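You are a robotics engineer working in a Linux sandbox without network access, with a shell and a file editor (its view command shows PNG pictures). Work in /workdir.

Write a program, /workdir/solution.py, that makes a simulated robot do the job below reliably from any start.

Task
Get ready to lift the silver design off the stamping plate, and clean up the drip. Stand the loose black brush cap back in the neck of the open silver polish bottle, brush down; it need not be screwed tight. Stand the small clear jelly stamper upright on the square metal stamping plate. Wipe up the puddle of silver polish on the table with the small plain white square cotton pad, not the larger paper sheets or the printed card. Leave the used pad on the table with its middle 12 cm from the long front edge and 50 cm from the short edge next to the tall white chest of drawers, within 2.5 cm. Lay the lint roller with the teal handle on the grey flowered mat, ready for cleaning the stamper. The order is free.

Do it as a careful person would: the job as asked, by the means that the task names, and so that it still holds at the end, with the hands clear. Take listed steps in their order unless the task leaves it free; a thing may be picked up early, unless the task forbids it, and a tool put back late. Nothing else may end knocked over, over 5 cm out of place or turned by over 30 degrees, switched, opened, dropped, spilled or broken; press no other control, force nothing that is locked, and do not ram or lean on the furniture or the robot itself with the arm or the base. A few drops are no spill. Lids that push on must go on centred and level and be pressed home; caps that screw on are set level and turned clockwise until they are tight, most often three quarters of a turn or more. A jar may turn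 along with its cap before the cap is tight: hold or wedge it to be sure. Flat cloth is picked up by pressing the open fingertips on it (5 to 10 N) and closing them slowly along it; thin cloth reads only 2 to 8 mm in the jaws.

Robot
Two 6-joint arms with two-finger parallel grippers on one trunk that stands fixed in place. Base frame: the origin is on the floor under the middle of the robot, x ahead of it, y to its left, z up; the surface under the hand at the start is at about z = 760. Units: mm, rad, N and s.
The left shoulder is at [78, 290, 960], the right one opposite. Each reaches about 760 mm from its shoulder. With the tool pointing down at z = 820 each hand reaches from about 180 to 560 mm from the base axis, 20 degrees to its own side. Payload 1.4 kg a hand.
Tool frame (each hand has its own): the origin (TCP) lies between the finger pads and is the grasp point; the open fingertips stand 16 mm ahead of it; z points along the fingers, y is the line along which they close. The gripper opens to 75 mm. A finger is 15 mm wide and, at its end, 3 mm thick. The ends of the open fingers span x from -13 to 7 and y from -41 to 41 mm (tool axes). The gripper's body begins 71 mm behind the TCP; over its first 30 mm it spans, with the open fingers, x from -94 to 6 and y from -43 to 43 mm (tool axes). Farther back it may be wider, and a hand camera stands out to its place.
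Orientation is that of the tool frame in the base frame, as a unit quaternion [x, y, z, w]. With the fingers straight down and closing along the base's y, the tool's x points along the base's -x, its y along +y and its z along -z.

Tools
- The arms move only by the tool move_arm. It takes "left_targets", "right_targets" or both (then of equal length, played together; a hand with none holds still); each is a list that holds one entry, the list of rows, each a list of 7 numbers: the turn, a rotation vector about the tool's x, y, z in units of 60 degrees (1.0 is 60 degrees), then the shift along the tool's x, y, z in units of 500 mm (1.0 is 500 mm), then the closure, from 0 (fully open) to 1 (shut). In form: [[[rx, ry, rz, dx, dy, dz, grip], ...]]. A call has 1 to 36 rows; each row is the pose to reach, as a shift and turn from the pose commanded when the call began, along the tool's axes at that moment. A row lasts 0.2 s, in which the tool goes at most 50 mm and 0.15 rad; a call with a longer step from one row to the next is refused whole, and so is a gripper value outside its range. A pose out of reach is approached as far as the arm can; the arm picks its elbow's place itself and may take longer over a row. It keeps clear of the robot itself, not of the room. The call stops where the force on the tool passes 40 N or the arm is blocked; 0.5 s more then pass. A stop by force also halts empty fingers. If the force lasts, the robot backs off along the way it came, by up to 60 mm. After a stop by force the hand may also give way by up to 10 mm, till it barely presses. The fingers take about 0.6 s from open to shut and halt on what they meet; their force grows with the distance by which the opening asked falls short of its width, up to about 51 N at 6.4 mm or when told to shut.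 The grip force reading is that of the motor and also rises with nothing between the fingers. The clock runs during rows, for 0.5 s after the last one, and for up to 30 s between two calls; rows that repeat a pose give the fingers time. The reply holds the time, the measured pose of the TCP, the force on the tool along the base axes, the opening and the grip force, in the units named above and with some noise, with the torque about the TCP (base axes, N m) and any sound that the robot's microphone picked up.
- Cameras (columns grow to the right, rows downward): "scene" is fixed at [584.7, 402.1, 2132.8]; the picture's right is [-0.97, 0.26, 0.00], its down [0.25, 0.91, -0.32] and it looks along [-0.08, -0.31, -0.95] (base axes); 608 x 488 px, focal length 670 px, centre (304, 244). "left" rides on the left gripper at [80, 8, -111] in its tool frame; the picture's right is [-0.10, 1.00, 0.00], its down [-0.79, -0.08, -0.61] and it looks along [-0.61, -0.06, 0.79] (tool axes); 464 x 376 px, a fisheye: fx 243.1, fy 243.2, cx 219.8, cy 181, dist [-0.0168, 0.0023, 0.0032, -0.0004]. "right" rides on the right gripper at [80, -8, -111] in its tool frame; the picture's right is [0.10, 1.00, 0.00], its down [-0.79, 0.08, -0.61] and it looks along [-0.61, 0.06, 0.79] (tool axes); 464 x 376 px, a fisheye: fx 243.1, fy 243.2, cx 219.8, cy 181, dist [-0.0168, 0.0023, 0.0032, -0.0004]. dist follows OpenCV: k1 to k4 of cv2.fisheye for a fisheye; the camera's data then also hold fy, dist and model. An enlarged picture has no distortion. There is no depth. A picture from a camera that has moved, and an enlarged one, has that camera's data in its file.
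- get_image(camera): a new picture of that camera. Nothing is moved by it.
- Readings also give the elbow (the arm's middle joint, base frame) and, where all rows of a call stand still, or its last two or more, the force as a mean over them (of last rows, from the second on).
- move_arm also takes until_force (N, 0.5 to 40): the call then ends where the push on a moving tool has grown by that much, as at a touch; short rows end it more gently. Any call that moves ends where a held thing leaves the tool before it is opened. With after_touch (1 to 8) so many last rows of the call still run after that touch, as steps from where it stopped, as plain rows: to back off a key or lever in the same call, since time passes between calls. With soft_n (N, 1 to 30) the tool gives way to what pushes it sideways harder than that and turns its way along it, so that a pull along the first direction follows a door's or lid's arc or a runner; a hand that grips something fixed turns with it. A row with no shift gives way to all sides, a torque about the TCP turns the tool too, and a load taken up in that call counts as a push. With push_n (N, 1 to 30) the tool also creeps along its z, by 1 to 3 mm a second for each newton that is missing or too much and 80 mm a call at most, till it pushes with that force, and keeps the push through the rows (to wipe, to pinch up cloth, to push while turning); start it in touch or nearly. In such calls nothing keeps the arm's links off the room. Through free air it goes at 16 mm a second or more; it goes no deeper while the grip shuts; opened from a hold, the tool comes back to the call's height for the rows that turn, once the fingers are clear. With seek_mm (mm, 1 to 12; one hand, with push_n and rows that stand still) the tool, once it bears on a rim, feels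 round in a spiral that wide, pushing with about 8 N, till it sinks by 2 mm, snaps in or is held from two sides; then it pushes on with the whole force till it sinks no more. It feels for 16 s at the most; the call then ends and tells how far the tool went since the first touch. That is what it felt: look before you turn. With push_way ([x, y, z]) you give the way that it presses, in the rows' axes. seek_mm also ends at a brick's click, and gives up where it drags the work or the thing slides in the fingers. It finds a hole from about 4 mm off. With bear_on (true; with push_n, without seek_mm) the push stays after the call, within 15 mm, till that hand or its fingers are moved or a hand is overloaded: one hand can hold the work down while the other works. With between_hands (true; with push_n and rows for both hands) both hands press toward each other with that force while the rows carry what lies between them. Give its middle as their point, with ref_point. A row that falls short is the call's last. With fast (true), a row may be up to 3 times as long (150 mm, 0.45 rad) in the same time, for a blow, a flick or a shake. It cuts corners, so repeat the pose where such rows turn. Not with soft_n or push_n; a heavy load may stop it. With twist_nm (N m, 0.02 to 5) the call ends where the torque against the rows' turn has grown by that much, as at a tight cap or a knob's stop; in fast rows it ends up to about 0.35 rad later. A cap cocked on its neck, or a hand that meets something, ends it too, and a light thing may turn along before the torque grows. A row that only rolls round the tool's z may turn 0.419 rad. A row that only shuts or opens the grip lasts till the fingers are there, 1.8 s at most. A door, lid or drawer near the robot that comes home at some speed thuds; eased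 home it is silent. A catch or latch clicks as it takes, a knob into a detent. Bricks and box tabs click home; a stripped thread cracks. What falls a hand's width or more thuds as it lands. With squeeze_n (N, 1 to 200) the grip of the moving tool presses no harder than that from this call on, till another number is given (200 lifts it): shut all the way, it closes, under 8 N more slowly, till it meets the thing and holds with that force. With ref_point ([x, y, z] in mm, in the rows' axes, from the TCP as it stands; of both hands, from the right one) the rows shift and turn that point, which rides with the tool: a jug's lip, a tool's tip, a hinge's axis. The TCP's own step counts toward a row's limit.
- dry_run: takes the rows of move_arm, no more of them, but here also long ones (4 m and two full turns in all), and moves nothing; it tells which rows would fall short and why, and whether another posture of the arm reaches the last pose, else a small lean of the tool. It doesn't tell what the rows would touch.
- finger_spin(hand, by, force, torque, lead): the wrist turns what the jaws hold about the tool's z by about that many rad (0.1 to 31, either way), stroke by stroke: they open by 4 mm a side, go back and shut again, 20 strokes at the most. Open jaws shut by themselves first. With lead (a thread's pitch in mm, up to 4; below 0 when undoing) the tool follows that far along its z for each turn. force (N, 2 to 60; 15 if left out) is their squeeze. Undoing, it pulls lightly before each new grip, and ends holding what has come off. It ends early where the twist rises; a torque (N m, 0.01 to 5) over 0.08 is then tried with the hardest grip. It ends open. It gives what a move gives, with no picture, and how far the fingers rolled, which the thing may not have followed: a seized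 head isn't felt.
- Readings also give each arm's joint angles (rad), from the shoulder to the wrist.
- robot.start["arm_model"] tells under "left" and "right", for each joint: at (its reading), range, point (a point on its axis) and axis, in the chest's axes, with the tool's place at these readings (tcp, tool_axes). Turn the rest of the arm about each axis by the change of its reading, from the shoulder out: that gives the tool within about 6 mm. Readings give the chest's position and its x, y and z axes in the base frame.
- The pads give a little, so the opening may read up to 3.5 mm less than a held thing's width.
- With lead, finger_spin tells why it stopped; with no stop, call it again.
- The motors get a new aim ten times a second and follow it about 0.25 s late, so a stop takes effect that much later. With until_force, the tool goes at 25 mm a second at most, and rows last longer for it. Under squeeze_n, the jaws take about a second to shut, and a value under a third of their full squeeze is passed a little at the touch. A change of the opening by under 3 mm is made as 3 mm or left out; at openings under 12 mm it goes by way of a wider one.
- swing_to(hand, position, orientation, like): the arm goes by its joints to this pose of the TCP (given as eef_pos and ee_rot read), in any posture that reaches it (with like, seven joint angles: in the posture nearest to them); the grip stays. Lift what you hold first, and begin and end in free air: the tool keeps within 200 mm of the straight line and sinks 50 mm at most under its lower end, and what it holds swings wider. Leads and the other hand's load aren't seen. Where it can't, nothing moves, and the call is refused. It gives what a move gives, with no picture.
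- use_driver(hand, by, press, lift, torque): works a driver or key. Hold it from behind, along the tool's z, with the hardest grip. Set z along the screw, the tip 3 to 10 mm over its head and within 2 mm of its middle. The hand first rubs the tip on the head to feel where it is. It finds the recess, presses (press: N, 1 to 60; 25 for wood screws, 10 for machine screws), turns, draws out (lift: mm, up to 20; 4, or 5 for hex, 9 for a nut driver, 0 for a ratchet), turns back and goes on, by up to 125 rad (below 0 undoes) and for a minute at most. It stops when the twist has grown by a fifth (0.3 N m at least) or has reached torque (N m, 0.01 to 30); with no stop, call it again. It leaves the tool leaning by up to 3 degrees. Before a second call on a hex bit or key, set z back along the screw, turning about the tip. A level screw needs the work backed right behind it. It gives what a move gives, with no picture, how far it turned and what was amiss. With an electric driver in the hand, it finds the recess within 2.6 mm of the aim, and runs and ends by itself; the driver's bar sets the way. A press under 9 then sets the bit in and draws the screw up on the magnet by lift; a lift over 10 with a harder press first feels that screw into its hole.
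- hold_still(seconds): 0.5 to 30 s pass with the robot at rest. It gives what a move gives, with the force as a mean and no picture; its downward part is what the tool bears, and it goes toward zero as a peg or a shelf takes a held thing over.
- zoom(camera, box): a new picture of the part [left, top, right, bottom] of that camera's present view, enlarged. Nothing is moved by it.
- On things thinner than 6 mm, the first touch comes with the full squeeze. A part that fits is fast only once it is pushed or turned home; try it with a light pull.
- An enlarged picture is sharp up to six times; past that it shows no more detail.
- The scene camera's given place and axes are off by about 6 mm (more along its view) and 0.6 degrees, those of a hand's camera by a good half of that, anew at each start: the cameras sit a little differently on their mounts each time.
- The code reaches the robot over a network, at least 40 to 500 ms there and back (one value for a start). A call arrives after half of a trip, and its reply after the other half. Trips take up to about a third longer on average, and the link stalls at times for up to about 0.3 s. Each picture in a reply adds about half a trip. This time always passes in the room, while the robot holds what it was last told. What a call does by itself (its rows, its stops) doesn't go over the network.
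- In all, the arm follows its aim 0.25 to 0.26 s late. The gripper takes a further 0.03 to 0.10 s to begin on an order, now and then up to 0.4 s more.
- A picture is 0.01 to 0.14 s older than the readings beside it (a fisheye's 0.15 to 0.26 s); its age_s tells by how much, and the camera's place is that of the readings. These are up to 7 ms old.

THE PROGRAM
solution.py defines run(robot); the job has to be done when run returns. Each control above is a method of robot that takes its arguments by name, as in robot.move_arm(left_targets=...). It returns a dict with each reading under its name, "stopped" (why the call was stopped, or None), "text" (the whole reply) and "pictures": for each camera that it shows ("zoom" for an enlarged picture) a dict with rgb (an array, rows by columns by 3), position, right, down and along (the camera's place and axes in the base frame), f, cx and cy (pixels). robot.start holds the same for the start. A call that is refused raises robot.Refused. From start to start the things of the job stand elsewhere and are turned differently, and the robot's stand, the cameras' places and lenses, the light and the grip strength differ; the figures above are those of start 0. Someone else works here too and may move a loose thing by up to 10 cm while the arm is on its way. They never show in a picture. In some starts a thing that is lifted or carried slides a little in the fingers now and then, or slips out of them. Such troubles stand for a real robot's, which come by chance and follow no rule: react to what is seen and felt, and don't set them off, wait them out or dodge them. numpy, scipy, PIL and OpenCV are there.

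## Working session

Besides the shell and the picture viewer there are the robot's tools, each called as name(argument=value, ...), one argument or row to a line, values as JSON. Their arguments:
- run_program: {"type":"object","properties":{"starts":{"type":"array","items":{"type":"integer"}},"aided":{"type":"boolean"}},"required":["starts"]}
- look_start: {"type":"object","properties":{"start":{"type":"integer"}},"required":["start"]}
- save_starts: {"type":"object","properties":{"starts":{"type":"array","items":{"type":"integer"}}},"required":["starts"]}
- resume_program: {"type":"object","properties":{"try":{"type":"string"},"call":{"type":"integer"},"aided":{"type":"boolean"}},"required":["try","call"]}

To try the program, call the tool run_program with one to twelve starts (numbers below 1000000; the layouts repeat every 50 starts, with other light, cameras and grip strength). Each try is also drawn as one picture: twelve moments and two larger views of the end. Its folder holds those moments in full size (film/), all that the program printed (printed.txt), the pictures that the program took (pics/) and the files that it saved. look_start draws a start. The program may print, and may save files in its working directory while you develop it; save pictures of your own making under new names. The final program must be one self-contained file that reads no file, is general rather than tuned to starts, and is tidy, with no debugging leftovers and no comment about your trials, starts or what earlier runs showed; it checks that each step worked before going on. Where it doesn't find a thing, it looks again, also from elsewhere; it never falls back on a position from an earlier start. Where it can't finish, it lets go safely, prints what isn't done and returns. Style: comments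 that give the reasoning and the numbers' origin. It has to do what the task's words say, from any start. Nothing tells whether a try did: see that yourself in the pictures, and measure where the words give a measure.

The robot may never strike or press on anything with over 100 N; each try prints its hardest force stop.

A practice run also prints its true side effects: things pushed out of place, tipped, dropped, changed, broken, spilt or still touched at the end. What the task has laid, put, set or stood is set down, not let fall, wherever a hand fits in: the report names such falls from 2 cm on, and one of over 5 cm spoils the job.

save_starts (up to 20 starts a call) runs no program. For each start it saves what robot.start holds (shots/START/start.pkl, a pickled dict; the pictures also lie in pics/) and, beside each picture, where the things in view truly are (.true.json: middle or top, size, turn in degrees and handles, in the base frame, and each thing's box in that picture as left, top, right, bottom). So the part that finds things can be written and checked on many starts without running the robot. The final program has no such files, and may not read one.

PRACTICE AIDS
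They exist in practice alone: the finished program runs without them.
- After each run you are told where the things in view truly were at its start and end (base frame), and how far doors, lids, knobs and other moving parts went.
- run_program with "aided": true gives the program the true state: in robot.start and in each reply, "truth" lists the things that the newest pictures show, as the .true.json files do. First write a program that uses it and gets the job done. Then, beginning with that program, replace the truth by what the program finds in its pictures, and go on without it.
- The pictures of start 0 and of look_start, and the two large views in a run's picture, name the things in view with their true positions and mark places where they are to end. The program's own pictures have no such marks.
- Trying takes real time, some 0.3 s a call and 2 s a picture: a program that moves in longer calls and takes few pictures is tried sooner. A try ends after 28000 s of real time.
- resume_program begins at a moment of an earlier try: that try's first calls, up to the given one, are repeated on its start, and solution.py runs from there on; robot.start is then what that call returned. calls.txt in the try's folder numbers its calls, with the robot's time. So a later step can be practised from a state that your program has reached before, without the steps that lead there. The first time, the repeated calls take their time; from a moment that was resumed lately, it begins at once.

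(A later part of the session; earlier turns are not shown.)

```bash
cd /workdir; cat src/g_errand.py
```

```text
# ---------------------------------------------------------------- moving a thing

def frame(x):
    """The origin (on the floor) and axes of a thing at a place."""
    return lifted(x, 0.0), turn(2, x[..., 2] if x.shape[-1] > 2 else 0 * x[..., 0])


def compose(outer, inner):
    return outer[0] + (outer[1] @ inner[0][..., None])[..., 0], outer[1] @ inner[1]


def pick_out(arrays, index):
    return tuple(a[index] for a in arrays)


def sight(arm, shape, x, reach):
    """A thing's place as the hand camera shows it, within reach mm of x."""
    points = np.concatenate(shape.lines(x, arm.camera().C))
    view = arm.enlarged(points, 10 + 2 * reach) if shape.radius < 20 else arm.picture()
    x, score = max((shape.fit(view, x, r) for r in {min(reach, 3), reach}), key=lambda fit: fit[1])
    if score < shape.least_close:
        raise Trouble(f"{shape.name} is not where it was")
    return x


class Errand:
    """Takes a thing from its place to a goal, with the arm and the grip that suit both ends.

    A grip is a pose of the tool in the thing's own frame, a goal is a place for that frame; grips()
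    and goals() give many of each, with their costs. BALLS is the thing's shape in its frame.
    """

    PLUMB = 10.0  # the last part of the way down, which has to be vertical
    PARTING = 50.0  # the opening for letting go; the hand sways by some millimetres as it rises
    DOUBT = (0.05, 0.05, 0.08, 0.1)  # against a slide across, between and along the line of sight, and a turn

    def __init__(self, arms, survey):
        self.survey, self.x = survey, survey[self.SHAPE]
        self.obstacles = survey.obstacles(without=self.SHAPE)
        self.targets, self.holding = self.goals(), False
        options = []
        for arm in arms:
            *grips, cost = self.grips(arm)
            picks = compose(frame(self.x), grips)
            cost = cost + stretch(arm, *picks)
            ok = np.isfinite(cost)
            cost[ok] += crowding(arm, *pick_out(picks, ok), self.OPENING, self.obstacles)
            best = np.argsort(cost)[:min(np.isfinite(cost).sum(), 120)]
            options.append((*self.pair(arm, pick_out(grips, best), cost[best], frame(self.x)), arm))
        self.cost, self.grip, self.goal, self.arm = min(options, key=lambda option: option[0])
        if not np.isfinite(self.cost):
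            raise Trouble(f"neither arm can take {self.SHAPE.name} to its place")

    def pair(self, arm, grips, cost, start):
        """The cheapest grip and goal, after their cost. Less turning of the joints is better."""
        *goals, extra = self.targets
        if not len(cost) or not len(extra):
            return np.inf, None, None
        i, j = combinations(np.arange(len(cost)), np.arange(len(extra)))
        places = compose(pick_out(goals, j), pick_out(grips, i))
        way = arm.solve(*places)[0] - arm.solve(*compose(start, grips))[0][i]
        cost = cost[i] + extra[j] + stretch(arm, *places, self.PLUMB) + 0.06 * (way ** 2).sum(-1)
        total, k = cheapest(cost, lambda k: crowding(arm, *pick_out(places, k), self.PARTING, self.obstacles, self.PLUMB))
        return total, pick_out(grips, i[k]), pick_out(goals, j[k])

    def run(self):
        self.base = frame(self.x)  # the frame over which the hand is
        self.take()
        self.carry()
        self.deliver()

    def over(self, height):
        p, R = compose(self.base, self.grip)
        return raised(self.arm, p, height), R

    def come_over(self):
        arm = self.arm
        arm.swing([arm.aside(300, 400, 0.5), arm.solve(*self.over(130))[0], arm.solve(*self.over(70))[0]],
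                  opening=self.OPENING)
        arm.locate()

    def take(self):
        arm = self.arm
        self.come_over()
        for height, reach in ((35, 12), (16, 3)):
            self.x = sight(arm, self.SHAPE, self.x, reach)
            self.base = frame(self.x)
            arm.approach(*self.over(height))
        arm.settle(self.over(7)[0], (2, 4))
        arm.settle(self.over(0)[0], (3, 1.2))
        self.grasp()

    def grasp(self):
        arm = self.arm
        self.holding = True
        arm.jaws(0, squeeze_n=self.SQUEEZE)
        self.check_hold()
        arm.locate()
        (p, R), (aimed, axes) = arm.pose(), compose(self.base, self.grip)
        self.regrip((p - aimed) @ axes * [1, 0, 1], rotvec(axes.T @ R)[1])  # closing centres it in y

    def regrip(self, shift, angle):
        """Notes that the tool has shifted on the thing, and turned about the line between its pads."""
        p, R = self.grip
        self.grip = p + R @ shift, R @ turn(1, angle)

    def check_hold(self):
        if not self.WIDTH[0] < self.arm.width() < self.WIDTH[1]:
            raise Trouble(f"{self.SHAPE.name} is not in the fingers as it should be")

    def outline(self, eye):
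        return self.SHAPE.lines(0 * self.x, eye)

    def misleading(self, turns):
        """For turns in the fingers, whether the outline would fit the picture for a wrong reason."""
        return False

    def look_at_grip(self, *others):
        """Follows a slide or turn between the pads. Returns the picture, which also shows others."""
        self.check_hold()
        arm, (p, R), eye = self.arm, self.grip, self.arm.mount[0]
        lines = [(line - p) @ R for line in self.outline(p + R @ eye)]
        here, axes = arm.pose()
        points = np.concatenate([here + np.concatenate(lines) @ axes.T, *others])
        view = arm.enlarged(points, 22) if np.ptp(arm.camera().pixels(points), axis=0).max() < 200 else arm.picture()
        along = unit(-eye * [1, 0, 1])
        ways = np.array([np.cross([0, 1, 0], along), [0, 1, 0], along])

        def score(v):  # faint outlines have look-alikes, so a change has to fit clearly better
            moved = [line @ turn(1, -v[:, 3]) + (v[:, :3] @ ways)[:, None] for line in lines]
            change = (v / [2.0, 0.7, 2.0, 0.06]) ** 2
            return edges.score(moved) - (change / (1 + change)) @ self.DOUBT - self.misleading(v[:, 3])

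        slip = np.zeros(4)
        for blur, reach, step, halvings in ((0.6, [10, 0, 9, 0.6], [0.7, 1, 3, 0.03], 0),
                                            (0.2, [0.8, 0.8, 3, 0.03], [0.2, 0.2, 1, 0.01], 2)):
            edges = Edges(view.placed(*arm.mount), max(1.2, blur * view.f[0] / 140))  # blur is in mm
            slip, quality = search(score, slip, reach, step, halvings)
        if quality > 0.8 * self.SHAPE.least_close:  # the fingers hide a part
            self.regrip(-turn(1, -slip[3]) @ (slip[:3] @ ways), -slip[3])
        return view

    def travel(self, base):
        """Carries the thing to over another frame, as low as is clear, so that a slip does no harm."""
        arm, (p, R) = self.arm, self.grip
        load = np.column_stack([(self.BALLS[:, :3] - p) @ R, self.BALLS[:, 3]])
        balls = np.vstack([hand_shape(arm, self.WIDTH[1]), load])
        ends = [compose(b, self.grip) for b in (self.base, base)]
        for height in (18, 25, 33, 42, 52, 65, 80, 100, 130):
            q = [arm.solve(raised(arm, p, height), R)[0] for p, R in ends]
            if clearance(balls, *arm.true_pose(np.linspace(*q, 40)), self.obstacles + [TABLE]).min() > 11:
                break
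        arm.rise(max(self.over(height)[0][2] - arm.pose()[0][2], 10))
        self.check_hold()
        self.base = base
        arm.swing(q[1:], step=25)
        arm.locate()

    def carry(self):
        for _ in range(3):
            self.travel((self.goal[0] + (self.PLUMB - 10) * UP, self.goal[1]))
            before = self.grip
            self.look_at_grip()
            if np.linalg.norm(rotvec(before[1].T @ self.grip[1])) < 0.12:
                return
            cost, _, goal = self.pair(self.arm, [a[None] for a in self.grip], np.zeros(1), self.base)
            if not np.isfinite(cost):
                break
            self.goal = goal
        raise Trouble(f"{self.SHAPE.name} has turned in the fingers")

    def deliver(self):
        self.set_down()

    def set_down(self):
        """Lowers the thing till it is aimed 2 mm into what it stands on; the soft arm takes that up."""
        self.arm.approach(*self.over(12))
        self.look_at_grip()
        self.arm.settle(self.over(6)[0], (3, 4))
        self.arm.settle(self.over(-2)[0], (6, 3), 2)
        self.let_go()

    def let_go(self):
        self.arm.jaws(self.PARTING)
        self.holding = False

    def release(self):
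        """Puts back what is still in the fingers."""
        if self.holding:
            self.PARTING = self.OPENING
            with contextlib.suppress(Trouble):
                self.travel(frame(self.x))
                self.set_down()
        if self.holding:
            self.let_go()


def rod(places, radii, z):
    return np.array([(s, 0, z, r) for s, r in np.broadcast(places, radii)], float)


class StamperErrand(Errand):
    SHAPE, OPENING, SQUEEZE, WIDTH = STAMPER, 50.0, 20, (25, 37)
    BALLS = np.array([(0, 0, z, 18) for z in (775, 789, 803)], float)

    def grips(self, arm):
        """By its widest part, which is above its middle, so that it hangs upright."""
        azimuth, lean = combinations(np.radians(np.arange(0, 360, 7.5)), np.radians(np.arange(-50, 61, 5.0)))
        return np.tile(801 * UP, (len(lean), 1)), leaning(azimuth, lean), lean ** 2

    def goals(self):
        yaw = np.radians(np.arange(0, 360, 7.5))
        return np.tile(at_height(self.survey[PLATE], PLATE.z - MAT_Z), (len(yaw), 1)), turn(2, yaw), 0 * yaw

    def deliver(self):
        plate = sight(self.arm, PLATE, self.survey[PLATE], 3)
        self.base = at_height(plate, self.base[0][2]), self.base[1]
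        self.set_down()


class RollerErrand(Errand):
    SHAPE, OPENING, SQUEEZE, WIDTH, PARTING = ROLLER, 44.0, 40, (10, 26), 44.0
    BALLS = np.vstack([rod(np.arange(-96, 0, 12), 11, ROLLER.z), rod(np.arange(10, 97, 12), 23, ROLLER.z)])

    def grips(self, arm):
        """By the handle, near to the roll, which is the heavy end, but clear of it."""
        way, place, pitch = combinations([1.0, -1.0], np.arange(-28.0, -71, -14), np.radians(np.arange(55, 136, 5.0)))
        R = turn(2, np.arccos(way)) @ grasp_axes(heading(0.0), -UP, pitch, 0 * pitch)
        p = place[:, None] * heading(0.0) + ROLLER.z * UP
        hand, (roll, handle) = hand_shape(arm, self.WIDTH[0]), ROLLER.blocks(np.zeros(3))
        gap = np.minimum(clearance(hand, p, R, [roll]), clearance(hand[hand[:, 2] < -50], p, R, [handle]))
        return p, R, np.where(gap > 6, (place / 70) ** 2 + (pitch - 1.6) ** 2, np.inf)

    def goals(self):
        """Places with the roll on the bare mat, the roomier the better.

        The handle is held off the ground by the roll, so at need it may jut over a sheet or the edge.
        """
        mat = self.survey.mat
        x, y, yaw = combinations(*(np.arange(-h, h, 8.0) for h in MAT_HALF), np.radians(np.arange(0, 360, 7.5)))
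        origin = at_height(mat.centre, MAT_Z - TABLE_Z) + np.stack([x, y, 0 * x], -1) @ turn(2, mat.yaw).T
        points = origin[:, None] + self.BALLS[:, :1] * heading(yaw)[:, None]
        room = self.survey.bare_mat()(points) - self.BALLS[:, 3]
        ok = (room[:, self.BALLS[:, 0] > 0].min(1) > 7) & self.survey.on_mat(points, -15).all(1)
        ok[ok] = clearance(self.BALLS, origin[ok], turn(2, yaw[ok]), self.obstacles) > 8
        return origin[ok], turn(2, yaw[ok]), 4 * np.exp(-np.maximum(room[ok].min(1), -3) / 10)


class CapErrand(Errand):
    SHAPE, OPENING, SQUEEZE, WIDTH, PLUMB = CAP, 28.0, 20, (12, 19), 46.0
    DOUBT = (0.05, 0.05, 0.15, 0.25)  # its mouth shows against the bottle's many rings
    BALLS = np.vstack([rod([-10, 0, 10], 9, CAP.z), rod(np.arange(18, 44, 5), 3, CAP.z)])
    TOP = np.array([-CAP.radius, 0, CAP.z])
    lean = None  # once it is let go, how far its top is off the bottle's axis

    def grips(self, arm):
        """Slantwise from behind its top, so that the same grip can also hold it upright.

        The fingertips' corner comes 24 mm from the cap's mouth and 3.5 mm over the mat.
        """
        pitch, roll = combinations(np.radians(np.arange(40, 61, 2.0)), np.radians(np.arange(-20, 21, 2.5)))
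        R = grasp_axes(heading(0.0), -UP, pitch, roll)
        inward = np.cos(pitch)[:, None] * R[..., 0] + np.sin(pitch)[:, None] * R[..., 2]
        drop = (5.5 - 11 * np.abs(np.sin(roll))) / np.cos(roll)
        p = self.TOP + [CAP_LENGTH - 24, 0, 0] + drop[:, None] * inward - R @ FINGER[3]
        return p, R, (roll / 0.35) ** 2 + ((pitch - 0.95) / 0.25) ** 2

    def goals(self):
        yaw = np.radians(np.arange(0, 360, 3.0))
        Q = turn(2, yaw) @ turn(1, np.pi / 2)
        return at_height(self.survey[BOTTLE], SEATED_Z) - Q @ self.TOP, Q, 0 * yaw

    def outline(self, eye):
        """Held, the cap hides its stem from the camera, and its sides merge with the fingers."""
        axis = heading(0.0)
        return [arc(self.TOP + 0.8 * axis, axis, 8.0, eye, count=25),
                arc(self.TOP + CAP_LENGTH * axis, axis, CAP_RADIUS, eye, -1.2, 1.2, 25)]

    def misleading(self, turns):
        """With its top turned toward the camera, the arc of its mouth would fall on the top's ring."""
        return np.arccos(self.grip[1][0, 2]) - turns < 0.68

    def point(self, s):
        """In tool axes, the point of the cap's axis that is s from its top."""
        return (self.TOP + [s, 0, 0] - self.grip[0]) @ self.grip[1]

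    def where(self, s):
        """That point, from the middle of the bottle's rim."""
        p, R = self.arm.pose()
        return p + R @ self.point(s) - at_height(self.bottle, NECK_Z)

    def steer(self, s, height, off):
        """Moves that point to a height over the rim, and off its middle; returns the miss."""
        return self.arm.nudge(at_height(self.bottle + off, NECK_Z + height), self.point(s))

    def bottle_outline(self):
        return np.concatenate(NECK.lines(self.bottle, self.arm.camera().C))

    def follow_bottle(self, view, shape, reach):
        place, score = shape.fit(view, self.bottle, reach)
        if score > shape.least_close:
            self.bottle = place
        return score > shape.least_close

    def sight_bottle(self):
        """The neck shows between the fingers while the cap hangs beyond it and to the camera's side.

        Cap and neck are seen in one picture, so that the camera's own errors drop out.
        """
        arm = self.arm
        self.away = unit(self.bottle - arm.camera().C[:2])
        R = arm.pose()[1]
        R = spin(np.cross(R @ (self.point(1) - self.point(0)), -UP)) @ R
        off = 9 * self.away + 5 * np.sign(arm.mount[0][1]) * R[:2, 1]
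        arm.approach(at_height(self.bottle + off, NECK_Z + 22) - R @ self.point(BRUSH_END), R)
        for reach in (4, 8, 12):
            for _ in range(3):
                if np.linalg.norm(self.steer(BRUSH_END, 20, off)[:2]) < 2:
                    break
            if self.follow_bottle(self.look_at_grip(self.bottle_outline()), NECK, reach):
                return
        raise Trouble("the open bottle is not where it was")

    def hover(self, s, off=0.0):
        """Brings the brush's end, or the cap's mouth, to just over the rim. Either has 1.3 mm of play.

        The arm's steps scatter by about as much, so it takes several; it ends after a good one.
        They go down bit by bit, since the shoulder would lag by a centimetre if it had to reverse.
        Once the stem is in the neck, a wide step shifts the bottle.
        """
        for k, height in enumerate((17, 13, 10, 8, 7.5, 7, 6.5, 6, 5.5, 5, 4.5, 4, 4, 4, 4, 4, 4, 4)):
            self.steer(s, np.clip(self.where(s)[2], 3, height), off)
            if s == CAP_LENGTH:
                self.follow_bottle(self.look_at_grip(self.bottle_outline()), UNDER_CAP, 3)
            x, y, z = self.where(s)
            if z < -4 or (z < 9 and np.linalg.norm(np.subtract((x, y), off)) < 0.4 + 0.025 * k):
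                return

    def feed_brush(self):
        """Where it comes to rest on the rim, it is tried nearer and farther; the camera tells that worst."""
        for off in np.outer([0, 1.2, -1.2], self.away):
            self.hover(BRUSH_END, off)
            for _ in range(2):
                if self.steer(BRUSH_END, -6.5, off)[2] < 3.5:
                    break
            self.look_at_grip()
            if self.where(BRUSH_END)[2] < -3:
                return
            self.arm.rise(10)
            self.sight_bottle()
        raise Trouble("the brush does not find the bottle's neck")

    def look_at_lean(self):
        """In its place the cap stands straight. Caught on the rim, its top is 12 mm aside and 5 mm higher."""
        top = arc(at_height(self.bottle, SEATED_Z), UP, 22, self.arm.camera().C)
        view = self.arm.enlarged(np.concatenate([top, self.bottle_outline()]))
        self.follow_bottle(view, UNDER_CAP, 4)

        def score(lean):
            top = lifted(self.bottle + lean, SEATED_Z + 5 * (np.linalg.norm(lean, axis=-1) > STRAIGHT))
            axis = unit(lifted(self.bottle + lean / 8, NECK_Z) - top)
            return edges.score([arc(top + 0.8 * axis, axis, 8.0, view.C),
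                                *flanks(top + 3 * axis, top + CAP_LENGTH * axis, CAP_RADIUS, view.C, 7)])

        lean = np.zeros(2)
        for blur, reach, step in ((0.5, 17, 0.6), (0.15, 0.6, 0.15)):
            edges = Edges(view, max(1.2, blur * view.f[0] / 130))  # blur is in mm
            lean, quality = search(score, lean, [reach] * 2, [step] * 2)
        if quality < 0.35:
            raise Trouble("the brush cap is not to be seen on the bottle")
        self.lean = lean

    def deliver(self):
        """Lets the cap go just over the rim, brush inside; it sinks the last centimetre by itself.

        Pushed down, it would catch on the rim and drag the bottle.
        """
        self.bottle = self.survey[BOTTLE]
        self.sight_bottle()
        self.feed_brush()
        self.hover(CAP_LENGTH)
        self.let_go()
        self.lean = 12 * self.away  # till it is seen to be straight
        self.look_at_lean()


class CapPinch(CapErrand):
    """Rights a cap that has caught on the rim. It leans to the side to which it is off, so the
    fingers close gently along that line; that slides it over the neck, and it drops home.
    """

    OPENING = 56.0

    def __init__(self, arms, survey, bottle, lean):
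        self.bottle, self.lean, self.holding = bottle, lean, False
        azimuth, tilt = combinations(np.radians(np.arange(0, 360, 7.5)), np.radians(np.arange(0, 61, 7.5)))
        R = leaning(azimuth, tilt)
        p = at_height(-unit(lean), SEATED_Z - 8) - R @ [-2, 0, 8]  # the pads' middle, 1 mm past the axis
        poses = compose(frame(bottle), (p, R))
        cost = (heading(azimuth)[:, :2] @ unit(lean) / 0.2) ** 2 + (tilt - 0.4) ** 2
        cost = np.array([cost + stretch(arm, *poses) + crowding(arm, *poses, self.OPENING, survey.obstacles())
                         for arm in arms])
        which, k = np.unravel_index(cost.argmin(), cost.shape)
        self.cost, self.arm, self.grip = cost.min(), arms[which], (p[k], R[k])
        if not np.isfinite(self.cost):
            raise Trouble("neither arm can get at the leaning brush cap")

    def run(self):
        arm, self.base, planned = self.arm, frame(self.bottle), unit(self.lean)
        self.come_over()
        arm.approach(*self.over(35))
        self.look_at_lean()
        if self.lean @ planned > STRAIGHT:
            self.base = frame(self.bottle)
            arm.approach(*self.over(20))
            arm.settle(self.over(8)[0], (2, 4))
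            arm.settle(self.over(0)[0], (1, 3), 5)
            arm.jaws(0, squeeze_n=3)
            arm.jaws(self.OPENING)
            self.look_at_lean()
```

```bash
cd /workdir; python - <<'E'
s=open('devrun.py').read()
import re
a=s.index("wrap(M.CapErrand,'top_height'");b=s.index("\n",a)
s=s[:a]+"""wrap(M.CapErrand,'look_at_lean',lambda r,e:log(f' LEAN {e.lean} q {ST["q"]:.2f}',cap_truth(e)))
wrap(M.CapPinch,'__init__',lambda r,e,*a:log('CAPPINCH',e.arm.side,f'cost {e.cost:.1f}',e.lean))"""+s[b:]
open('devrun.py','w').write(s)
E
python -c "
import dev;M=dev.load();print('ok')"; grep -n -B14 -A3 "does not follow" runs/048_start2/log.txt | cut -c1-190 | head -60
```

```text
ok
163-[459]    fit the cotton pad moved [ 0.  -0.6] [0.3] score 0.74 reach 10 camz 879
164-[459]    fit the cotton pad moved [ 0.  -0.6] [0.2] score 0.74 reach 3 camz 879
165-[463]    fit the cotton pad moved [ 0.  -0.8] [0.] score 0.75 reach 10 camz 877
166-[463]    fit the cotton pad moved [ 0.  -0.8] [0.] score 0.75 reach 3 camz 877
167-[467]    fit the cotton pad moved [-0.3 -4.2] [-8.1] score 0.64 reach 10 camz 879
168-[467]    fit the cotton pad moved [-0.4 -4.3] [-8.3] score 0.64 reach 3 camz 879
169-[471]    fit the cotton pad moved [-0.8 -0.3] [-0.7] score 0.62 reach 10 camz 881
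170-[471]    fit the cotton pad moved [-0.8 -0.3] [-0.4] score 0.62 reach 3 camz 881
171-[475]    fit the cotton pad moved [-0.9  0. ] [-0.3] score 0.61 reach 10 camz 882
172-[475]    fit the cotton pad moved [-0.9  0. ] [-0.2] score 0.61 reach 3 camz 882
173-[477]   jaws 32 31.9
174-[482]    fit the cotton pad moved [-2.6  5.1] [-0.6] score 0.40 reach 5 camz 883
175-[482]    fit the cotton pad moved [0.3 0.9] [-0.3] score 0.76 reach 10 camz 909
176-[482]   clings False lift [-1.6  1.9 26.4]
177:[487] Could not wipe up the puddle this time: the pad does not follow the fingers
178-[498] SURVEY capped bottle [-76.   -9.3] | plate [-8.9 11.6 36.6] | stamper [-9.6  7.9] | lint roller [-35.8 102.7  37.5] | cotton pad [-306.8 -251.2   -3.5] stands 3 puddles [] scores  
179-[498] All steps are done.
```

```bash
cd /workdir; cat > t74.py <<'E'
import sys,dev,numpy as np
np.set_printoptions(precision=1,suppress=True,linewidth=200)
run=sys.argv[1];a,b=map(int,sys.argv[2:4]);C=dev.calls(run)
for n in range(a,b):
    name,kw,r=C[n]
    if name=='move_arm':
        side='left' if 'left_targets' in kw else 'right'
        rows=np.array(kw[side+'_targets'][0])
        from scipy.spatial.transform import Rotation as Ro
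        R=Ro.from_quat(C[n-1][2].get(side+'_ee_rot',r[side+'_ee_rot'])).as_matrix()
        print(n,len(rows),'cmd',R@rows[-1,3:6]*500,'pos',np.array(r[side+'_eef_pos']),'F',r[side+'_contact_force'],np.round(np.delete(r[side+'_joint angles'],2),2).tolist(),{k:v for k,v in kw.items() if 'targets' not in k},r['stopped'] or '')
E
grep -n "PADSLIDE\|slid,\|pressed\|follow" runs/048_start{2,4,6,7,19}/log.txt | cut -c1-190; python t74.py 048_start2 425 478
```

```text
runs/048_start2/log.txt:123:[401] PADSLIDE right cost 0.1 [[ 340.8  -62.3   12. ]
runs/048_start2/log.txt:134:[414]   pressed [-0.9 -0.   2.4]
runs/048_start2/log.txt:139:[422]   slid, pad off [4.1 2.2] hand off pad [-1.8 -0.9  3.3] F [3.5, -0.8, 5.1]
runs/048_start2/log.txt:146:[430]   slid, pad off [-2.3  1. ] hand off pad [-1.2  0.3  3.6] F [-4.0, -4.1, 3.7]
runs/048_start2/log.txt:153:[438]   slid, pad off [2.  3.2] hand off pad [-0.9 -0.6  2.2] F [-0.4, 2.0, 4.8]
runs/048_start2/log.txt:156:[443]   slid, pad off [ 4.8 24.1] hand off pad [-1.4 -3.   4. ] F [2.6, 3.8, 6.5]
runs/048_start2/log.txt:177:[487] Could not wipe up the puddle this time: the pad does not follow the fingers
runs/048_start4/log.txt:85:[292] PADSLIDE right cost 0.1 [[ 273.9  -62.2   12. ]
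runs/048_start4/log.txt:96:[305]   pressed [-0.2 -0.1  1.9]
runs/048_start4/log.txt:99:[309]   slid, pad off [ 9.  -0.9] hand off pad [0.1 0.2 2.8] F [1.3, -0.9, 4.1]
runs/048_start4/log.txt:103:[313]   slid, pad off [-7.6 -6.3] hand off pad [0.4 0.8 3. ] F [-2.3, -4.2, 3.5]
runs/048_start4/log.txt:112:[329]   slid, pad off [2.4 2.3] hand off pad [ 0.6 -0.5  2.7] F [2.4, 4.4, 4.7]
runs/048_start4/log.txt:115:[334]   slid, pad off [-1.1 14.3] hand off pad [ 1.2 -2.5  4.2] F [2.9, 4.4, 5.7]
runs/048_start4/log.txt:136:[378] Could not wipe up the puddle this time: the pad does not follow the fingers
runs/048_start4/log.txt:138:[389] PADSLIDE right cost 0.0 [[ 294.7 -250.4    6. ]]
runs/048_start4/log.txt:146:[402]   pressed [-1.8  0.8  3.6]
runs/048_start4/log.txt:153:[414]   slid, pad off [-1.9  0.5] hand off pad [-0.1 -0.4  3.4] F [-4.4, 2.2, 4.5]
runs/048_start6/log.txt:95:[373] PADSLIDE right cost 0.1 [[ 282.3  -17.5   12. ]
runs/048_start6/log.txt:106:[386]   pressed [0.5 0.  1.6]
runs/048_start6/log.txt:109:[390]   slid, pad off [ 4.6 -2.5] hand off pad [-0.3 -0.3  2.8] F [-1.0, -2.8, 3.6]
runs/048_start6/log.txt:113:[394]   slid, pad off [-3.5 -3.8] hand off pad [0.  0.2 3.5] F [-1.6, -4.9, 3.1]
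runs/048_start6/log.txt:120:[402]   slid, pad off [1.3 3.9] hand off pad [ 0.3 -0.8  2.2] F [-0.4, 1.9, 3.8]
runs/048_start6/log.txt:123:[407]   slid, pad off [11.5 20.1] hand off pad [ 0.2 -3.3  3.3] F [2.6, 4.7, 6.6]
runs/048_start6/log.txt:144:[451] Could not wipe up the puddle this time: the pad does not follow the fingers
runs/048_start6/log.txt:146:[467] PADSLIDE right cost 0.0 [[ 303.1 -206.7    6. ]]
runs/048_start6/log.txt:153:[480]   pressed [-0.2 -0.4  1.8]
runs/048_start6/log.txt:158:[488]   slid, pad off [-3.4 -0.2] hand off pad [ 0.1 -0.3  2.4] F [-4.3, 0.2, 2.9]
runs/048_start6/log.txt:168:[523] PADSLIDE right cost 0.0 [[ 303.1 -206.7    6. ]]
runs/048_start6/log.txt:175:[536]   pressed [-0.2 -0.5  1.7]
runs/048_start6/log.txt:182:[548]   slid, pad off [-1.6  0.2] hand off pad [-3.  -1.7  4.5] F [3.9, 2.4, 5.7]
runs/048_start7/log.txt:161:[496] PADSLIDE right cost 0.8 [[ 336.1  -16.3   12. ]
runs/048_start7/log.txt:172:[509]   pressed [ 0.  -0.1  2.4]
runs/048_start7/log.txt:175:[513]   slid, pad off [11.  -0.4] hand off pad [ 0.3 -0.2  3.6] F [3.1, -0.7, 4.5]
runs/048_start7/log.txt:178:[517]   slid, pad off [-3.6 -8.4] hand off pad [0.4 0.8 4.6] F [-1.8, -4.4, 3.2]
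runs/048_start7/log.txt:185:[529]   slid, pad off [2.6 2.6] hand off pad [ 0.7 -0.4  3.9] F [3.6, 6.0, 4.6]
runs/048_start7/log.txt:188:[534]   slid, pad off [ 4.4 18.7] hand off pad [ 0.2 -3.3  5.2] F [3.1, 5.2, 6.0]
runs/048_start7/log.txt:216:[578] Could not wipe up the puddle this time: the pad does not follow the fingers
runs/048_start7/log.txt:218:[591] PADSLIDE right cost 0.0 [[ 351.6 -204.4    6. ]]
runs/048_start7/log.txt:225:[604]   pressed [-0.4 -0.3  4.3]
runs/048_start7/log.txt:230:[612]   slid, pad off [-1.4  0.6] hand off pad [ 0.9 -0.7  3.8] F [-4.3, -0.9, 4.2]
runs/048_start19/log.txt:74:[286] PADSLIDE right cost 0.1 [[ 276.9  -57.5   12. ]
runs/048_start19/log.txt:85:[299]   pressed [ 0.2 -0.3  2.6]
runs/048_start19/log.txt:88:[303]   slid, pad off [ 9.  -1.2] hand off pad [-0.8 -0.6  4.1] F [2.2, 0.6, 5.1]
runs/048_start19/log.txt:92:[307]   slid, pad off [-8.2 -6. ] hand off pad [-0.4 -0.1  4.2] F [-1.9, -3.8, 2.7]
runs/048_start19/log.txt:99:[315]   slid, pad off [1.8 1.7] hand off pad [ 0.2 -0.7  3. ] F [-4.8, -2.0, 3.9]
runs/048_start19/log.txt:102:[320]   slid, pad off [11.3 21.1] hand off pad [-0.2 -3.   4.5] F [1.8, 3.2, 6.7]
runs/048_start19/log.txt:123:[363] Could not wipe up the puddle this time: the pad does not follow the fingers
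runs/048_start19/log.txt:125:[382] PADSLIDE right cost 0.0 [[ 297.7 -248.6    6. ]]
runs/048_start19/log.txt:132:[395]   pressed [ 1.3 -0.1  3.9]
runs/048_start19/log.txt:137:[403]   slid, pad off [-3.4  0.9] hand off pad [ 1.6 -0.3  4.4] F [-3.5, 0.6, 5.0]
427 4 cmd [12.1 10.1  0.1] pos [327.9  61.5 780.9] F [-6.0, -6.7, 3.5] [0.83, 0.86, 1.41, 0.89, 1.56, 1.69] {'push_n': 1} 
431 15 cmd [71.1  0.1  0.3] pos [395.9  67.8 780.5] F [-7.9, -6.3, 3.7] [0.74, 1.08, 0.99, 1.08, 1.56, 1.59] {'push_n': 1} 
435 2 cmd [ 3.1 -6.2 -0.2] pos [400.6  64.8 780.5] F [-0.2, 1.8, 4.1] [0.72, 1.08, 0.99, 1.07, 1.55, 1.58] {'push_n': 1} 
439 36 cmd [  -8.9 -173.   -20.2] pos [408.7 -90.5 778.8] F [2.7, 5.5, 5.8] [0.4, 0.71, 1.71, 0.65, 1.49, 1.26] {'push_n': 1} 
440 26 cmd [  -3.4 -123.8  -11.9] pos [ 402.  -220.8  777.9] F [4.0, 5.1, 5.2] [0.08, 0.61, 1.89, 0.6, 1.48, 0.94] {'push_n': 1} 
444 13 cmd [-55.6 -28.4  -7.6] pos [ 368.2 -256.9  778.2] F [5.9, 3.0, 6.6] [-0.02, 0.46, 2.15, 0.44, 1.48, 0.86] {'push_n': 1} 
448 5 cmd [-22.5   3.   -3.2] pos [ 352.  -260.4  778.2] F [4.9, 1.3, 5.3] [-0.02, 0.4, 2.25, 0.38, 1.5, 0.86] {'push_n': 1} 
452 3 cmd [-7.2  6.  -1. ] pos [ 344.1 -259.   778. ] F [5.4, -1.4, 5.4] [-0.0, 0.37, 2.28, 0.37, 1.52, 0.86] {'push_n': 1} 
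456 2 cmd [ 0.3  6.7 -0.1] pos [ 343.8 -257.5  778.1] F [6.5, -3.2, 6.9] [0.02, 0.37, 2.28, 0.38, 1.55, 0.89] {'push_n': 1} 
460 2 cmd [ 0.5  6.4 -0.2] pos [ 343.7 -256.   777.8] F [4.0, -4.6, 7.7] [0.04, 0.36, 2.28, 0.38, 1.58, 0.9] {'push_n': 1} 
464 2 cmd [ 0.3  6.5 -0.2] pos [ 332.8 -246.2  777.8] F [3.1, -2.0, 6.0] [0.07, 0.36, 2.28, 0.42, 1.58, 0.93] {'push_n': 1} 
468 3 cmd [12.1  1.9  0.7] pos [ 333.9 -245.7  777.8] F [-1.9, -2.3, 5.3] [0.08, 0.39, 2.24, 0.47, 1.58, 0.93] {'push_n': 1} 
472 3 cmd [12.2  2.1  0.2] pos [ 335.7 -245.2  777.7] F [-2.1, -3.5, 4.3] [0.08, 0.43, 2.19, 0.52, 1.58, 0.93] {'push_n': 1} 
476 2 cmd [ 7.8 -5.2  0.3] pos [ 336.6 -246.3  777.3] F [-1.2, -0.1, 5.0] [0.08, 0.43, 2.19, 0.52, 1.58, 0.93] {} 
477 3 cmd [0. 0. 0.] pos [ 336.5 -246.7  777.7] F [-0.6, 0.3, 0.8] [0.07, 0.43, 2.18, 0.52, 1.58, 0.93] {} 
```

```bash
cd /workdir; for s in 4 6; do grep "SURVEY\|GOAL\|clings" runs/048_start$s/log.txt | sed 's/SURVEY.*cotton pad/pad/' | cut -c1-150; done; sed -n 138,160p runs/048_start4/log.txt | cut -c1-150; ls runs/048_start4; python - <<'E'
import dev
C=dev.calls('048_start4')
for n in range(len(C)-1,0,-1):
    T=[t for t in C[n][2].get('truth') or [] if 'pad' in t['name']]
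    if T: print(n,T[0]); break
E
```

```text
[50] pad [-247.9 -150.4    8.2] stands 3 puddles [1282] scores  bottle 0.70/0.25 capped 0.64/0.25 plate 0.92/0.37 cap 0.66/0.40 stamper 0.52/0.23 roll
[171] pad [-248.  -150.3    8. ] stands 3 puddles [1115] scores  bottle 0.31/0.25 capped 0.64/0.27 plate 1.13/0.43 cap 0.35/0.33 stamper 0.52/0.23 rol
[234] pad [-248.  -150.3    8. ] stands 3 puddles [1110] scores  bottle 0.31/0.26 capped 0.63/0.26 plate 1.07/0.42 cap 0.42/0.35 stamper 0.30/0.23 rol
[287] pad [-248.1 -150.3    8. ] stands 3 puddles [1110] scores  bottle 0.31/0.25 capped 0.63/0.26 plate 1.07/0.39 cap 0.41/0.35 stamper 0.29/0.23 rol
[292] PAD GOAL error [1.7 0.4]
[373]   clings False lift [-0.8  1.5 29.8]
[389] pad [-307.2 -248.7    5.7] stands 3 puddles [] scores  bottle 0.31/0.26 capped 0.63/0.26 plate 1.12/0.41 cap 0.44/0.35 stamper 0.30/0.23 roller 
[421]   clings True lift [ 2.   0.1 28.3]
[428]   clings False lift [-2.9  0.1 14.1]
[444] pad [-291.4 -247.8    8.2] stands 3 puddles [] scores  bottle 0.30/0.26 capped 0.63/0.26 plate 1.08/0.42 cap 0.44/0.35 stamper 0.28/0.23 roller 
[58] pad [-248.1 -150.6    8. ] stands 3 puddles [1257] scores  bottle 0.65/0.30 capped 0.45/0.39 plate 0.94/0.39 cap 0.75/0.33 stamper 0.41/0.38 roll
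[196] pad [-248.1 -150.5    8. ] stands 3 puddles [1162] scores  bottle 0.30/0.29 capped 0.57/0.39 plate 1.18/0.43 cap 0.38/0.38 stamper 0.41/0.38 rol
[252] pad [-248.1 -150.6    8.2] stands 3 puddles [1155] scores  bottle 0.30/0.29 capped 0.56/0.39 plate 1.16/0.42 cap 0.35/0.33 stamper 0.41/0.26 rol
[310] pad [-248.1 -150.5    8. ] stands 3 puddles [1159] scores  stamper 0.41/0.33 stamper 0.20/0.16 stamper 0.16/0.13 stamper 0.24/0.17 stamper 0.22/
[368] pad [-248.1 -150.5    8. ] stands 3 puddles [1155] scores  bottle 0.31/0.30 capped 0.59/0.40 plate 1.17/0.45 cap 0.36/0.34 stamper 0.41/0.26 rol
[373] PAD GOAL error [ 1.8 -1.4]
[446]   clings False lift [-0.6  1.5 28.8]
[467] pad [-308.2 -252.3    4.7] stands 3 puddles [81] scores  bottle 0.31/0.30 capped 0.59/0.39 plate 1.17/0.45 cap 0.36/0.34 stamper 0.41/0.26 rolle
[495]   clings True lift [-0.9  0.1 28.2]
[502]   clings False lift [-0.9 -0.3 12.6]
[523] pad [-255.5 -235.4   20.8] stands 3 puddles [74] scores  bottle 0.31/0.28 capped 0.58/0.39 plate 1.17/0.46 cap 0.36/0.34 stamper 0.41/0.26 rolle
[555]   clings False lift [-6.7 -2.7 18.7]
[576] pad [-296.5 -251.9   19.6] stands 3 puddles [70] scores  bottle 0.31/0.29 capped 0.58/0.40 plate 1.17/0.45 cap 0.37/0.34 stamper 0.41/0.26 rolle
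[389] PADSLIDE right cost 0.0 [[ 294.7 -250.4    6. ]]
[394]    fit the cotton pad moved [-0.4  0.1] [-0.6] score 0.90 reach 3 camz 943
[394]    fit the cotton pad moved [-0.4  0. ] [-0.4] score 0.90 reach 12 camz 943
[397]   approach z 800 [3.8 1.3 6.1] 0.3deg
[398]    fit the cotton pad moved [-0.1 -0.3] [0.2] score 0.76 reach 3 camz 911
[398]    fit the cotton pad moved [-0.1 -0.3] [0.2] score 0.76 reach 6 camz 911
[401]    no locate at [ 281.6 -248.3  781.9]
[401]   approach z 782 [-1.1  0.7  0.4] 0.4deg
[402]   pressed [-1.8  0.8  3.6]
[406]    fit the cotton pad moved [-0.9  0.8] [0.7] score 0.76 reach 10 camz 888
[406]    fit the cotton pad moved [-1.   0.8] [0.6] score 0.76 reach 3 camz 888
[410]    fit the cotton pad moved [-0.5  0. ] [-0.3] score 0.70 reach 10 camz 890
[410]    fit the cotton pad moved [-0.4 -0.1] [-0.4] score 0.71 reach 3 camz 890
[414]    fit the cotton pad moved [-0.3  0.5] [0.3] score 0.74 reach 10 camz 890
[414]    fit the cotton pad moved [-0.3  0.5] [0.2] score 0.74 reach 3 camz 890
[414]   slid, pad off [-1.9  0.5] hand off pad [-0.1 -0.4  3.4] F [-4.4, 2.2, 4.5]
[416]   jaws 32 32.2
[421]    fit the cotton pad moved [7.  4.6] [-3.8] score 0.38 reach 5 camz 891
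[421]    fit the cotton pad moved [12.7  2.2] [-0.7] score 0.30 reach 10 camz 919
[421]   clings True lift [ 2.   0.1 28.3]
[424]   jaws 50 50.2
[428]    fit the cotton pad moved [5.7 4.7] [2.1] score 0.23 reach 5 camz 891
[428]    fit the cotton pad moved [13.4  3. ] [2.9] score 0.57 reach 10 camz 905
calls.pkl
calls.txt
film
film.png
log.txt
pics
printed.txt
solution.py
views.pkl
444 {'name': 'cotton pad', 'centre': [314.0, -246.0, 761.0], 'corners': [[343.0, -269.0, 761.0], [336.0, -215.0, 761.0], [284.0, -223.0, 761.0], [292.0, -277.0, 761.0]], 'top_z': 762.0, 'own_corners': [[284.0, -223.0, 761.0], [292.0, -277.0, 761.0], [343.0, -269.0, 761.0], [336.0, -215.0, 761.0]], 'lies_open': 1.0}
```

```bash
cd /workdir; sed -n 146,170p runs/048_start6/log.txt | cut -c1-150; cat t63.py; python t74.py 048_start6 486 512
```

```text
[467] PADSLIDE right cost 0.0 [[ 303.1 -206.7    6. ]]
[472]    fit the cotton pad moved [-1.6 -0.7] [-0.2] score 1.03 reach 3 camz 949
[472]    fit the cotton pad moved [-1.7 -0.8] [-0.4] score 1.03 reach 12 camz 949
[475]   approach z 800 [2.6 1.2 2.5] 0.3deg
[476]    fit the cotton pad moved [0.4 0. ] [0.2] score 0.82 reach 3 camz 913
[476]    fit the cotton pad moved [0.4 0. ] [0.2] score 0.82 reach 6 camz 913
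[479]   approach z 782 [-0.6 -0.5  0. ] 0.3deg
[480]   pressed [-0.2 -0.4  1.8]
[484]    fit the cotton pad moved [-0.2  0. ] [0.] score 0.72 reach 10 camz 891
[484]    fit the cotton pad moved [-0.1  0. ] [0.2] score 0.72 reach 3 camz 891
[488]    fit the cotton pad moved [-0.2 -0.2] [0.3] score 0.73 reach 10 camz 893
[488]    fit the cotton pad moved [-0.2 -0.1] [0.2] score 0.74 reach 3 camz 893
[488]   slid, pad off [-3.4 -0.2] hand off pad [ 0.1 -0.3  2.4] F [-4.3, 0.2, 2.9]
[490]   jaws 32 32.0
[495]    fit the cotton pad moved [7.  5.2] [-2.9] score 0.36 reach 5 camz 894
[495]    fit the cotton pad moved [10.9 -0.6] [-1.6] score 0.34 reach 10 camz 922
[495]   clings True lift [-0.9  0.1 28.2]
[498]   jaws 50 50.2
[502]    fit the cotton pad moved [2. 7.] [12.3] score 0.17 reach 5 camz 897
[502]    fit the cotton pad moved [4.8 3.3] [2.9] score 0.30 reach 10 camz 910
[502]   clings False lift [-0.9 -0.3 12.6]
[523] SURVEY capped bottle [-82.3  10. ] | plate [-9.1 10.9 36.8] | lint roller [ -11.5   93.9 -157.9] | cotton pad [-255.5 -235.4   20.8] stands 3 pu
[523] PADSLIDE right cost 0.0 [[ 303.1 -206.7    6. ]]
[528]    fit the cotton pad moved [-1.1 -0.5] [-0.6] score 0.99 reach 3 camz 949
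[528]    fit the cotton pad moved [-1.1 -0.6] [-0.8] score 0.99 reach 12 camz 949
import dev,sys,numpy as np,cv2
from PIL import Image
ims=[]
for a in sys.argv[1:]:
    run,ns=a.split(':');C=dev.calls(run)
    for n in map(int,ns.split(',')):
        while not (C[n][0]=='zoom'): n-=1
        im=dev.rgb(run,n,C);im=(255*(im/255.)**.6).astype(np.uint8);im=cv2.resize(im,(300,int(300*im.shape[0]/im.shape[1])),interpolation=cv2.INTER_AREA)
        o=np.zeros((300,300,3),np.uint8);o[:im.shape[0]]=im[:300];cv2.putText(o,f'{run[9:]}:{n}',(2,12),0,.45,(255,255,0));ims.append(o)
while len(ims)%4: ims.append(0*ims[0])
Image.fromarray(np.vstack([np.hstack(ims[i:i+4]) for i in range(0,len(ims),4)])).save('v/b.png')
489 2 cmd [-11.8   0.6   0.5] pos [ 298.5 -201.1  776.8] F [-2.0, 0.5, 2.8] [0.24, 0.36, 2.3, 0.51, 1.58, 1.18] {} 
490 3 cmd [0. 0. 0.] pos [ 297.7 -200.9  776.8] F [-1.6, -0.7, 2.9] [0.25, 0.36, 2.3, 0.51, 1.58, 1.18] {} 
491 5 cmd [ 0.6  0.1 18. ] pos [ 296.9 -201.2  787.7] F [-0.7, 0.1, -2.6] [0.24, 0.33, 2.29, 0.56, 1.58, 1.18] {} 
492 5 cmd [ 0.1  0.  18.2] pos [ 296.2 -201.4  805.7] F [0.3, 0.1, -3.7] [0.24, 0.27, 2.27, 0.64, 1.58, 1.18] {} 
496 8 cmd [  2.4   0.4 -29.5] pos [ 304.1 -199.8  782.3] F [-1.4, -0.1, 1.8] [0.24, 0.35, 2.28, 0.52, 1.58, 1.18] {} 
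497 1 cmd [2.9 1.2 0. ] pos [ 304.9 -199.5  781.6] F [-1.3, -0.7, 0.8] [0.24, 0.35, 2.28, 0.52, 1.58, 1.18] {} 
498 3 cmd [0. 0. 0.] pos [ 304.9 -199.3  781.6] F [-0.1, -0.7, 1.4] [0.24, 0.35, 2.28, 0.52, 1.58, 1.18] {} 
499 5 cmd [ 0.3  0.  18.1] pos [ 302.4 -199.8  794.6] F [1.5, 0.1, -3.1] [0.24, 0.32, 2.27, 0.59, 1.58, 1.18] {} 
503 7 cmd [-4.3 -1.7 38.1] pos [ 297.8 -201.5  832.8] F [-0.3, 0.8, -2.2] [0.24, 0.2, 2.23, 0.74, 1.58, 1.18] {} 
504 7 cmd [0. 0. 0.] pos [ 299.6 -201.7  835.6] F [-1.9, -0.7, -0.2] [0.24, 0.19, 2.22, 0.75, 1.58, 1.18] {} 
505 10 cmd [-8.4 -3.3 57.9] pos [ 290.  -204.7  890.8] F [-0.4, 0.0, -3.2] [0.24, 0.06, 2.13, 0.98, 1.58, 1.18] {} 
506 8 cmd [-17.3  -7.   72.1] pos [ 272.1 -212.4  964.1] F [0.1, 0.2, -0.9] [0.22, -0.08, 1.97, 1.28, 1.58, 1.17] {} 
507 18 cmd [-142.5 -277.5   40.8] pos [ 131.6 -490.5 1005.2] F [-0.1, -0.1, -0.3] [-1.22, -0.09, 1.81, 1.42, 1.56, 0.0] {} 
```

```bash
cd /workdir; cat > t75.py <<'E'
import dev,sys,numpy as np,cv2
from PIL import Image
ims=[]
for a in sys.argv[1:]:
    run,ns=a.split(':');C=dev.calls(run)
    for n in map(int,ns.split(',')):
        while not C[n][2]['pictures']: n-=1
        im=dev.rgb(run,n,C);im=cv2.resize(im,(400,324),interpolation=cv2.INTER_AREA)
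        cv2.putText(im,f'{run[9:]}:{n}',(2,12),0,.45,(255,0,0));ims.append(im)
while len(ims)%3: ims.append(0*ims[0])
Image.fromarray(np.vstack([np.hstack(ims[i:i+3]) for i in range(0,len(ims),3)])).save('v/b.png')
E
python t75.py 048_start6:488,495,502 048_start4:414,421,428; python - <<'E'
import dev
for run,a,b in (('048_start6',486,524),('048_start4',412,445)):
  C=dev.calls(run);last=None
  for n in range(a,b):
    T=[t for t in C[n][2].get('truth') or [] if 'pad' in t['name']]
    if T and T[0]!=last: print(n,C[n][0],T[0]['centre'],T[0]['corners']);last=T[0]
E
```

```text
486 hold_still [298.0, -201.0, 761.0] [[327.0, -226.0, 761.0], [322.0, -172.0, 761.0], [268.0, -177.0, 761.0], [273.0, -231.0, 761.0]]
488 get_image [298.0, -201.0, 761.0] [[327.0, -226.0, 761.0], [322.0, -172.0, 761.0], [269.0, -177.0, 761.0], [273.0, -231.0, 761.0]]
489 move_arm [298.0, -201.0, 761.0] [[327.0, -226.0, 761.0], [323.0, -172.0, 761.0], [269.0, -177.0, 761.0], [273.0, -231.0, 761.0]]
490 move_arm [301.0, -199.0, 761.0] [[330.0, -224.0, 761.0], [325.0, -170.0, 761.0], [271.0, -175.0, 761.0], [276.0, -229.0, 761.0]]
491 move_arm [301.0, -199.0, 764.0] [[331.0, -221.0, 761.0], [326.0, -171.0, 763.0], [272.0, -175.0, 761.0], [277.0, -229.0, 761.0]]
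492 move_arm [304.0, -199.0, 777.0] [[330.0, -224.0, 789.0], [325.0, -170.0, 790.0], [280.0, -174.0, 761.0], [286.0, -229.0, 761.0]]
493 hold_still [304.0, -199.0, 777.0] [[330.0, -224.0, 789.0], [325.0, -170.0, 789.0], [280.0, -174.0, 761.0], [286.0, -229.0, 761.0]]
495 get_image [304.0, -199.0, 777.0] [[330.0, -224.0, 789.0], [325.0, -170.0, 790.0], [280.0, -174.0, 761.0], [286.0, -229.0, 761.0]]
496 move_arm [311.0, -198.0, 762.0] [[339.0, -220.0, 761.0], [333.0, -169.0, 762.0], [283.0, -174.0, 761.0], [290.0, -228.0, 761.0]]
497 move_arm [311.0, -198.0, 762.0] [[340.0, -220.0, 761.0], [333.0, -168.0, 762.0], [283.0, -174.0, 761.0], [290.0, -228.0, 761.0]]
498 move_arm [316.0, -195.0, 762.0] [[349.0, -214.0, 761.0], [336.0, -162.0, 761.0], [283.0, -175.0, 761.0], [296.0, -228.0, 761.0]]
499 move_arm [316.0, -195.0, 766.0] [[345.0, -209.0, 761.0], [338.0, -167.0, 763.0], [284.0, -174.0, 761.0], [297.0, -227.0, 761.0]]
500 hold_still [316.0, -195.0, 766.0] [[345.0, -209.0, 761.0], [338.0, -167.0, 763.0], [284.0, -174.0, 761.0], [298.0, -227.0, 761.0]]
503 move_arm [342.0, -186.0, 761.0] [[377.0, -202.0, 761.0], [358.0, -151.0, 761.0], [306.0, -170.0, 761.0], [325.0, -221.0, 761.0]]
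412 hold_still [299.0, -248.0, 761.0] [[329.0, -273.0, 761.0], [324.0, -219.0, 761.0], [270.0, -224.0, 761.0], [274.0, -278.0, 761.0]]
413 get_image [300.0, -248.0, 761.0] [[329.0, -273.0, 761.0], [324.0, -219.0, 761.0], [270.0, -224.0, 761.0], [274.0, -278.0, 761.0]]
415 move_arm [300.0, -248.0, 761.0] [[329.0, -273.0, 761.0], [324.0, -219.0, 761.0], [271.0, -224.0, 761.0], [275.0, -278.0, 761.0]]
416 move_arm [302.0, -247.0, 761.0] [[332.0, -271.0, 761.0], [326.0, -217.0, 761.0], [272.0, -224.0, 761.0], [278.0, -277.0, 761.0]]
417 move_arm [303.0, -247.0, 764.0] [[333.0, -268.0, 761.0], [327.0, -219.0, 761.0], [273.0, -223.0, 761.0], [279.0, -277.0, 761.0]]
418 move_arm [308.0, -247.0, 777.0] [[332.0, -271.0, 793.0], [330.0, -218.0, 787.0], [283.0, -222.0, 761.0], [289.0, -276.0, 761.0]]
419 hold_still [308.0, -247.0, 777.0] [[332.0, -271.0, 794.0], [330.0, -218.0, 787.0], [283.0, -222.0, 761.0], [290.0, -276.0, 761.0]]
422 move_arm [313.0, -246.0, 762.0] [[341.0, -269.0, 761.0], [334.0, -217.0, 764.0], [285.0, -222.0, 761.0], [292.0, -277.0, 761.0]]
423 move_arm [313.0, -246.0, 761.0] [[342.0, -269.0, 761.0], [336.0, -216.0, 761.0], [284.0, -223.0, 761.0], [292.0, -277.0, 761.0]]
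424 move_arm [314.0, -246.0, 761.0] [[343.0, -269.0, 761.0], [336.0, -215.0, 761.0], [284.0, -223.0, 761.0], [292.0, -277.0, 761.0]]
```

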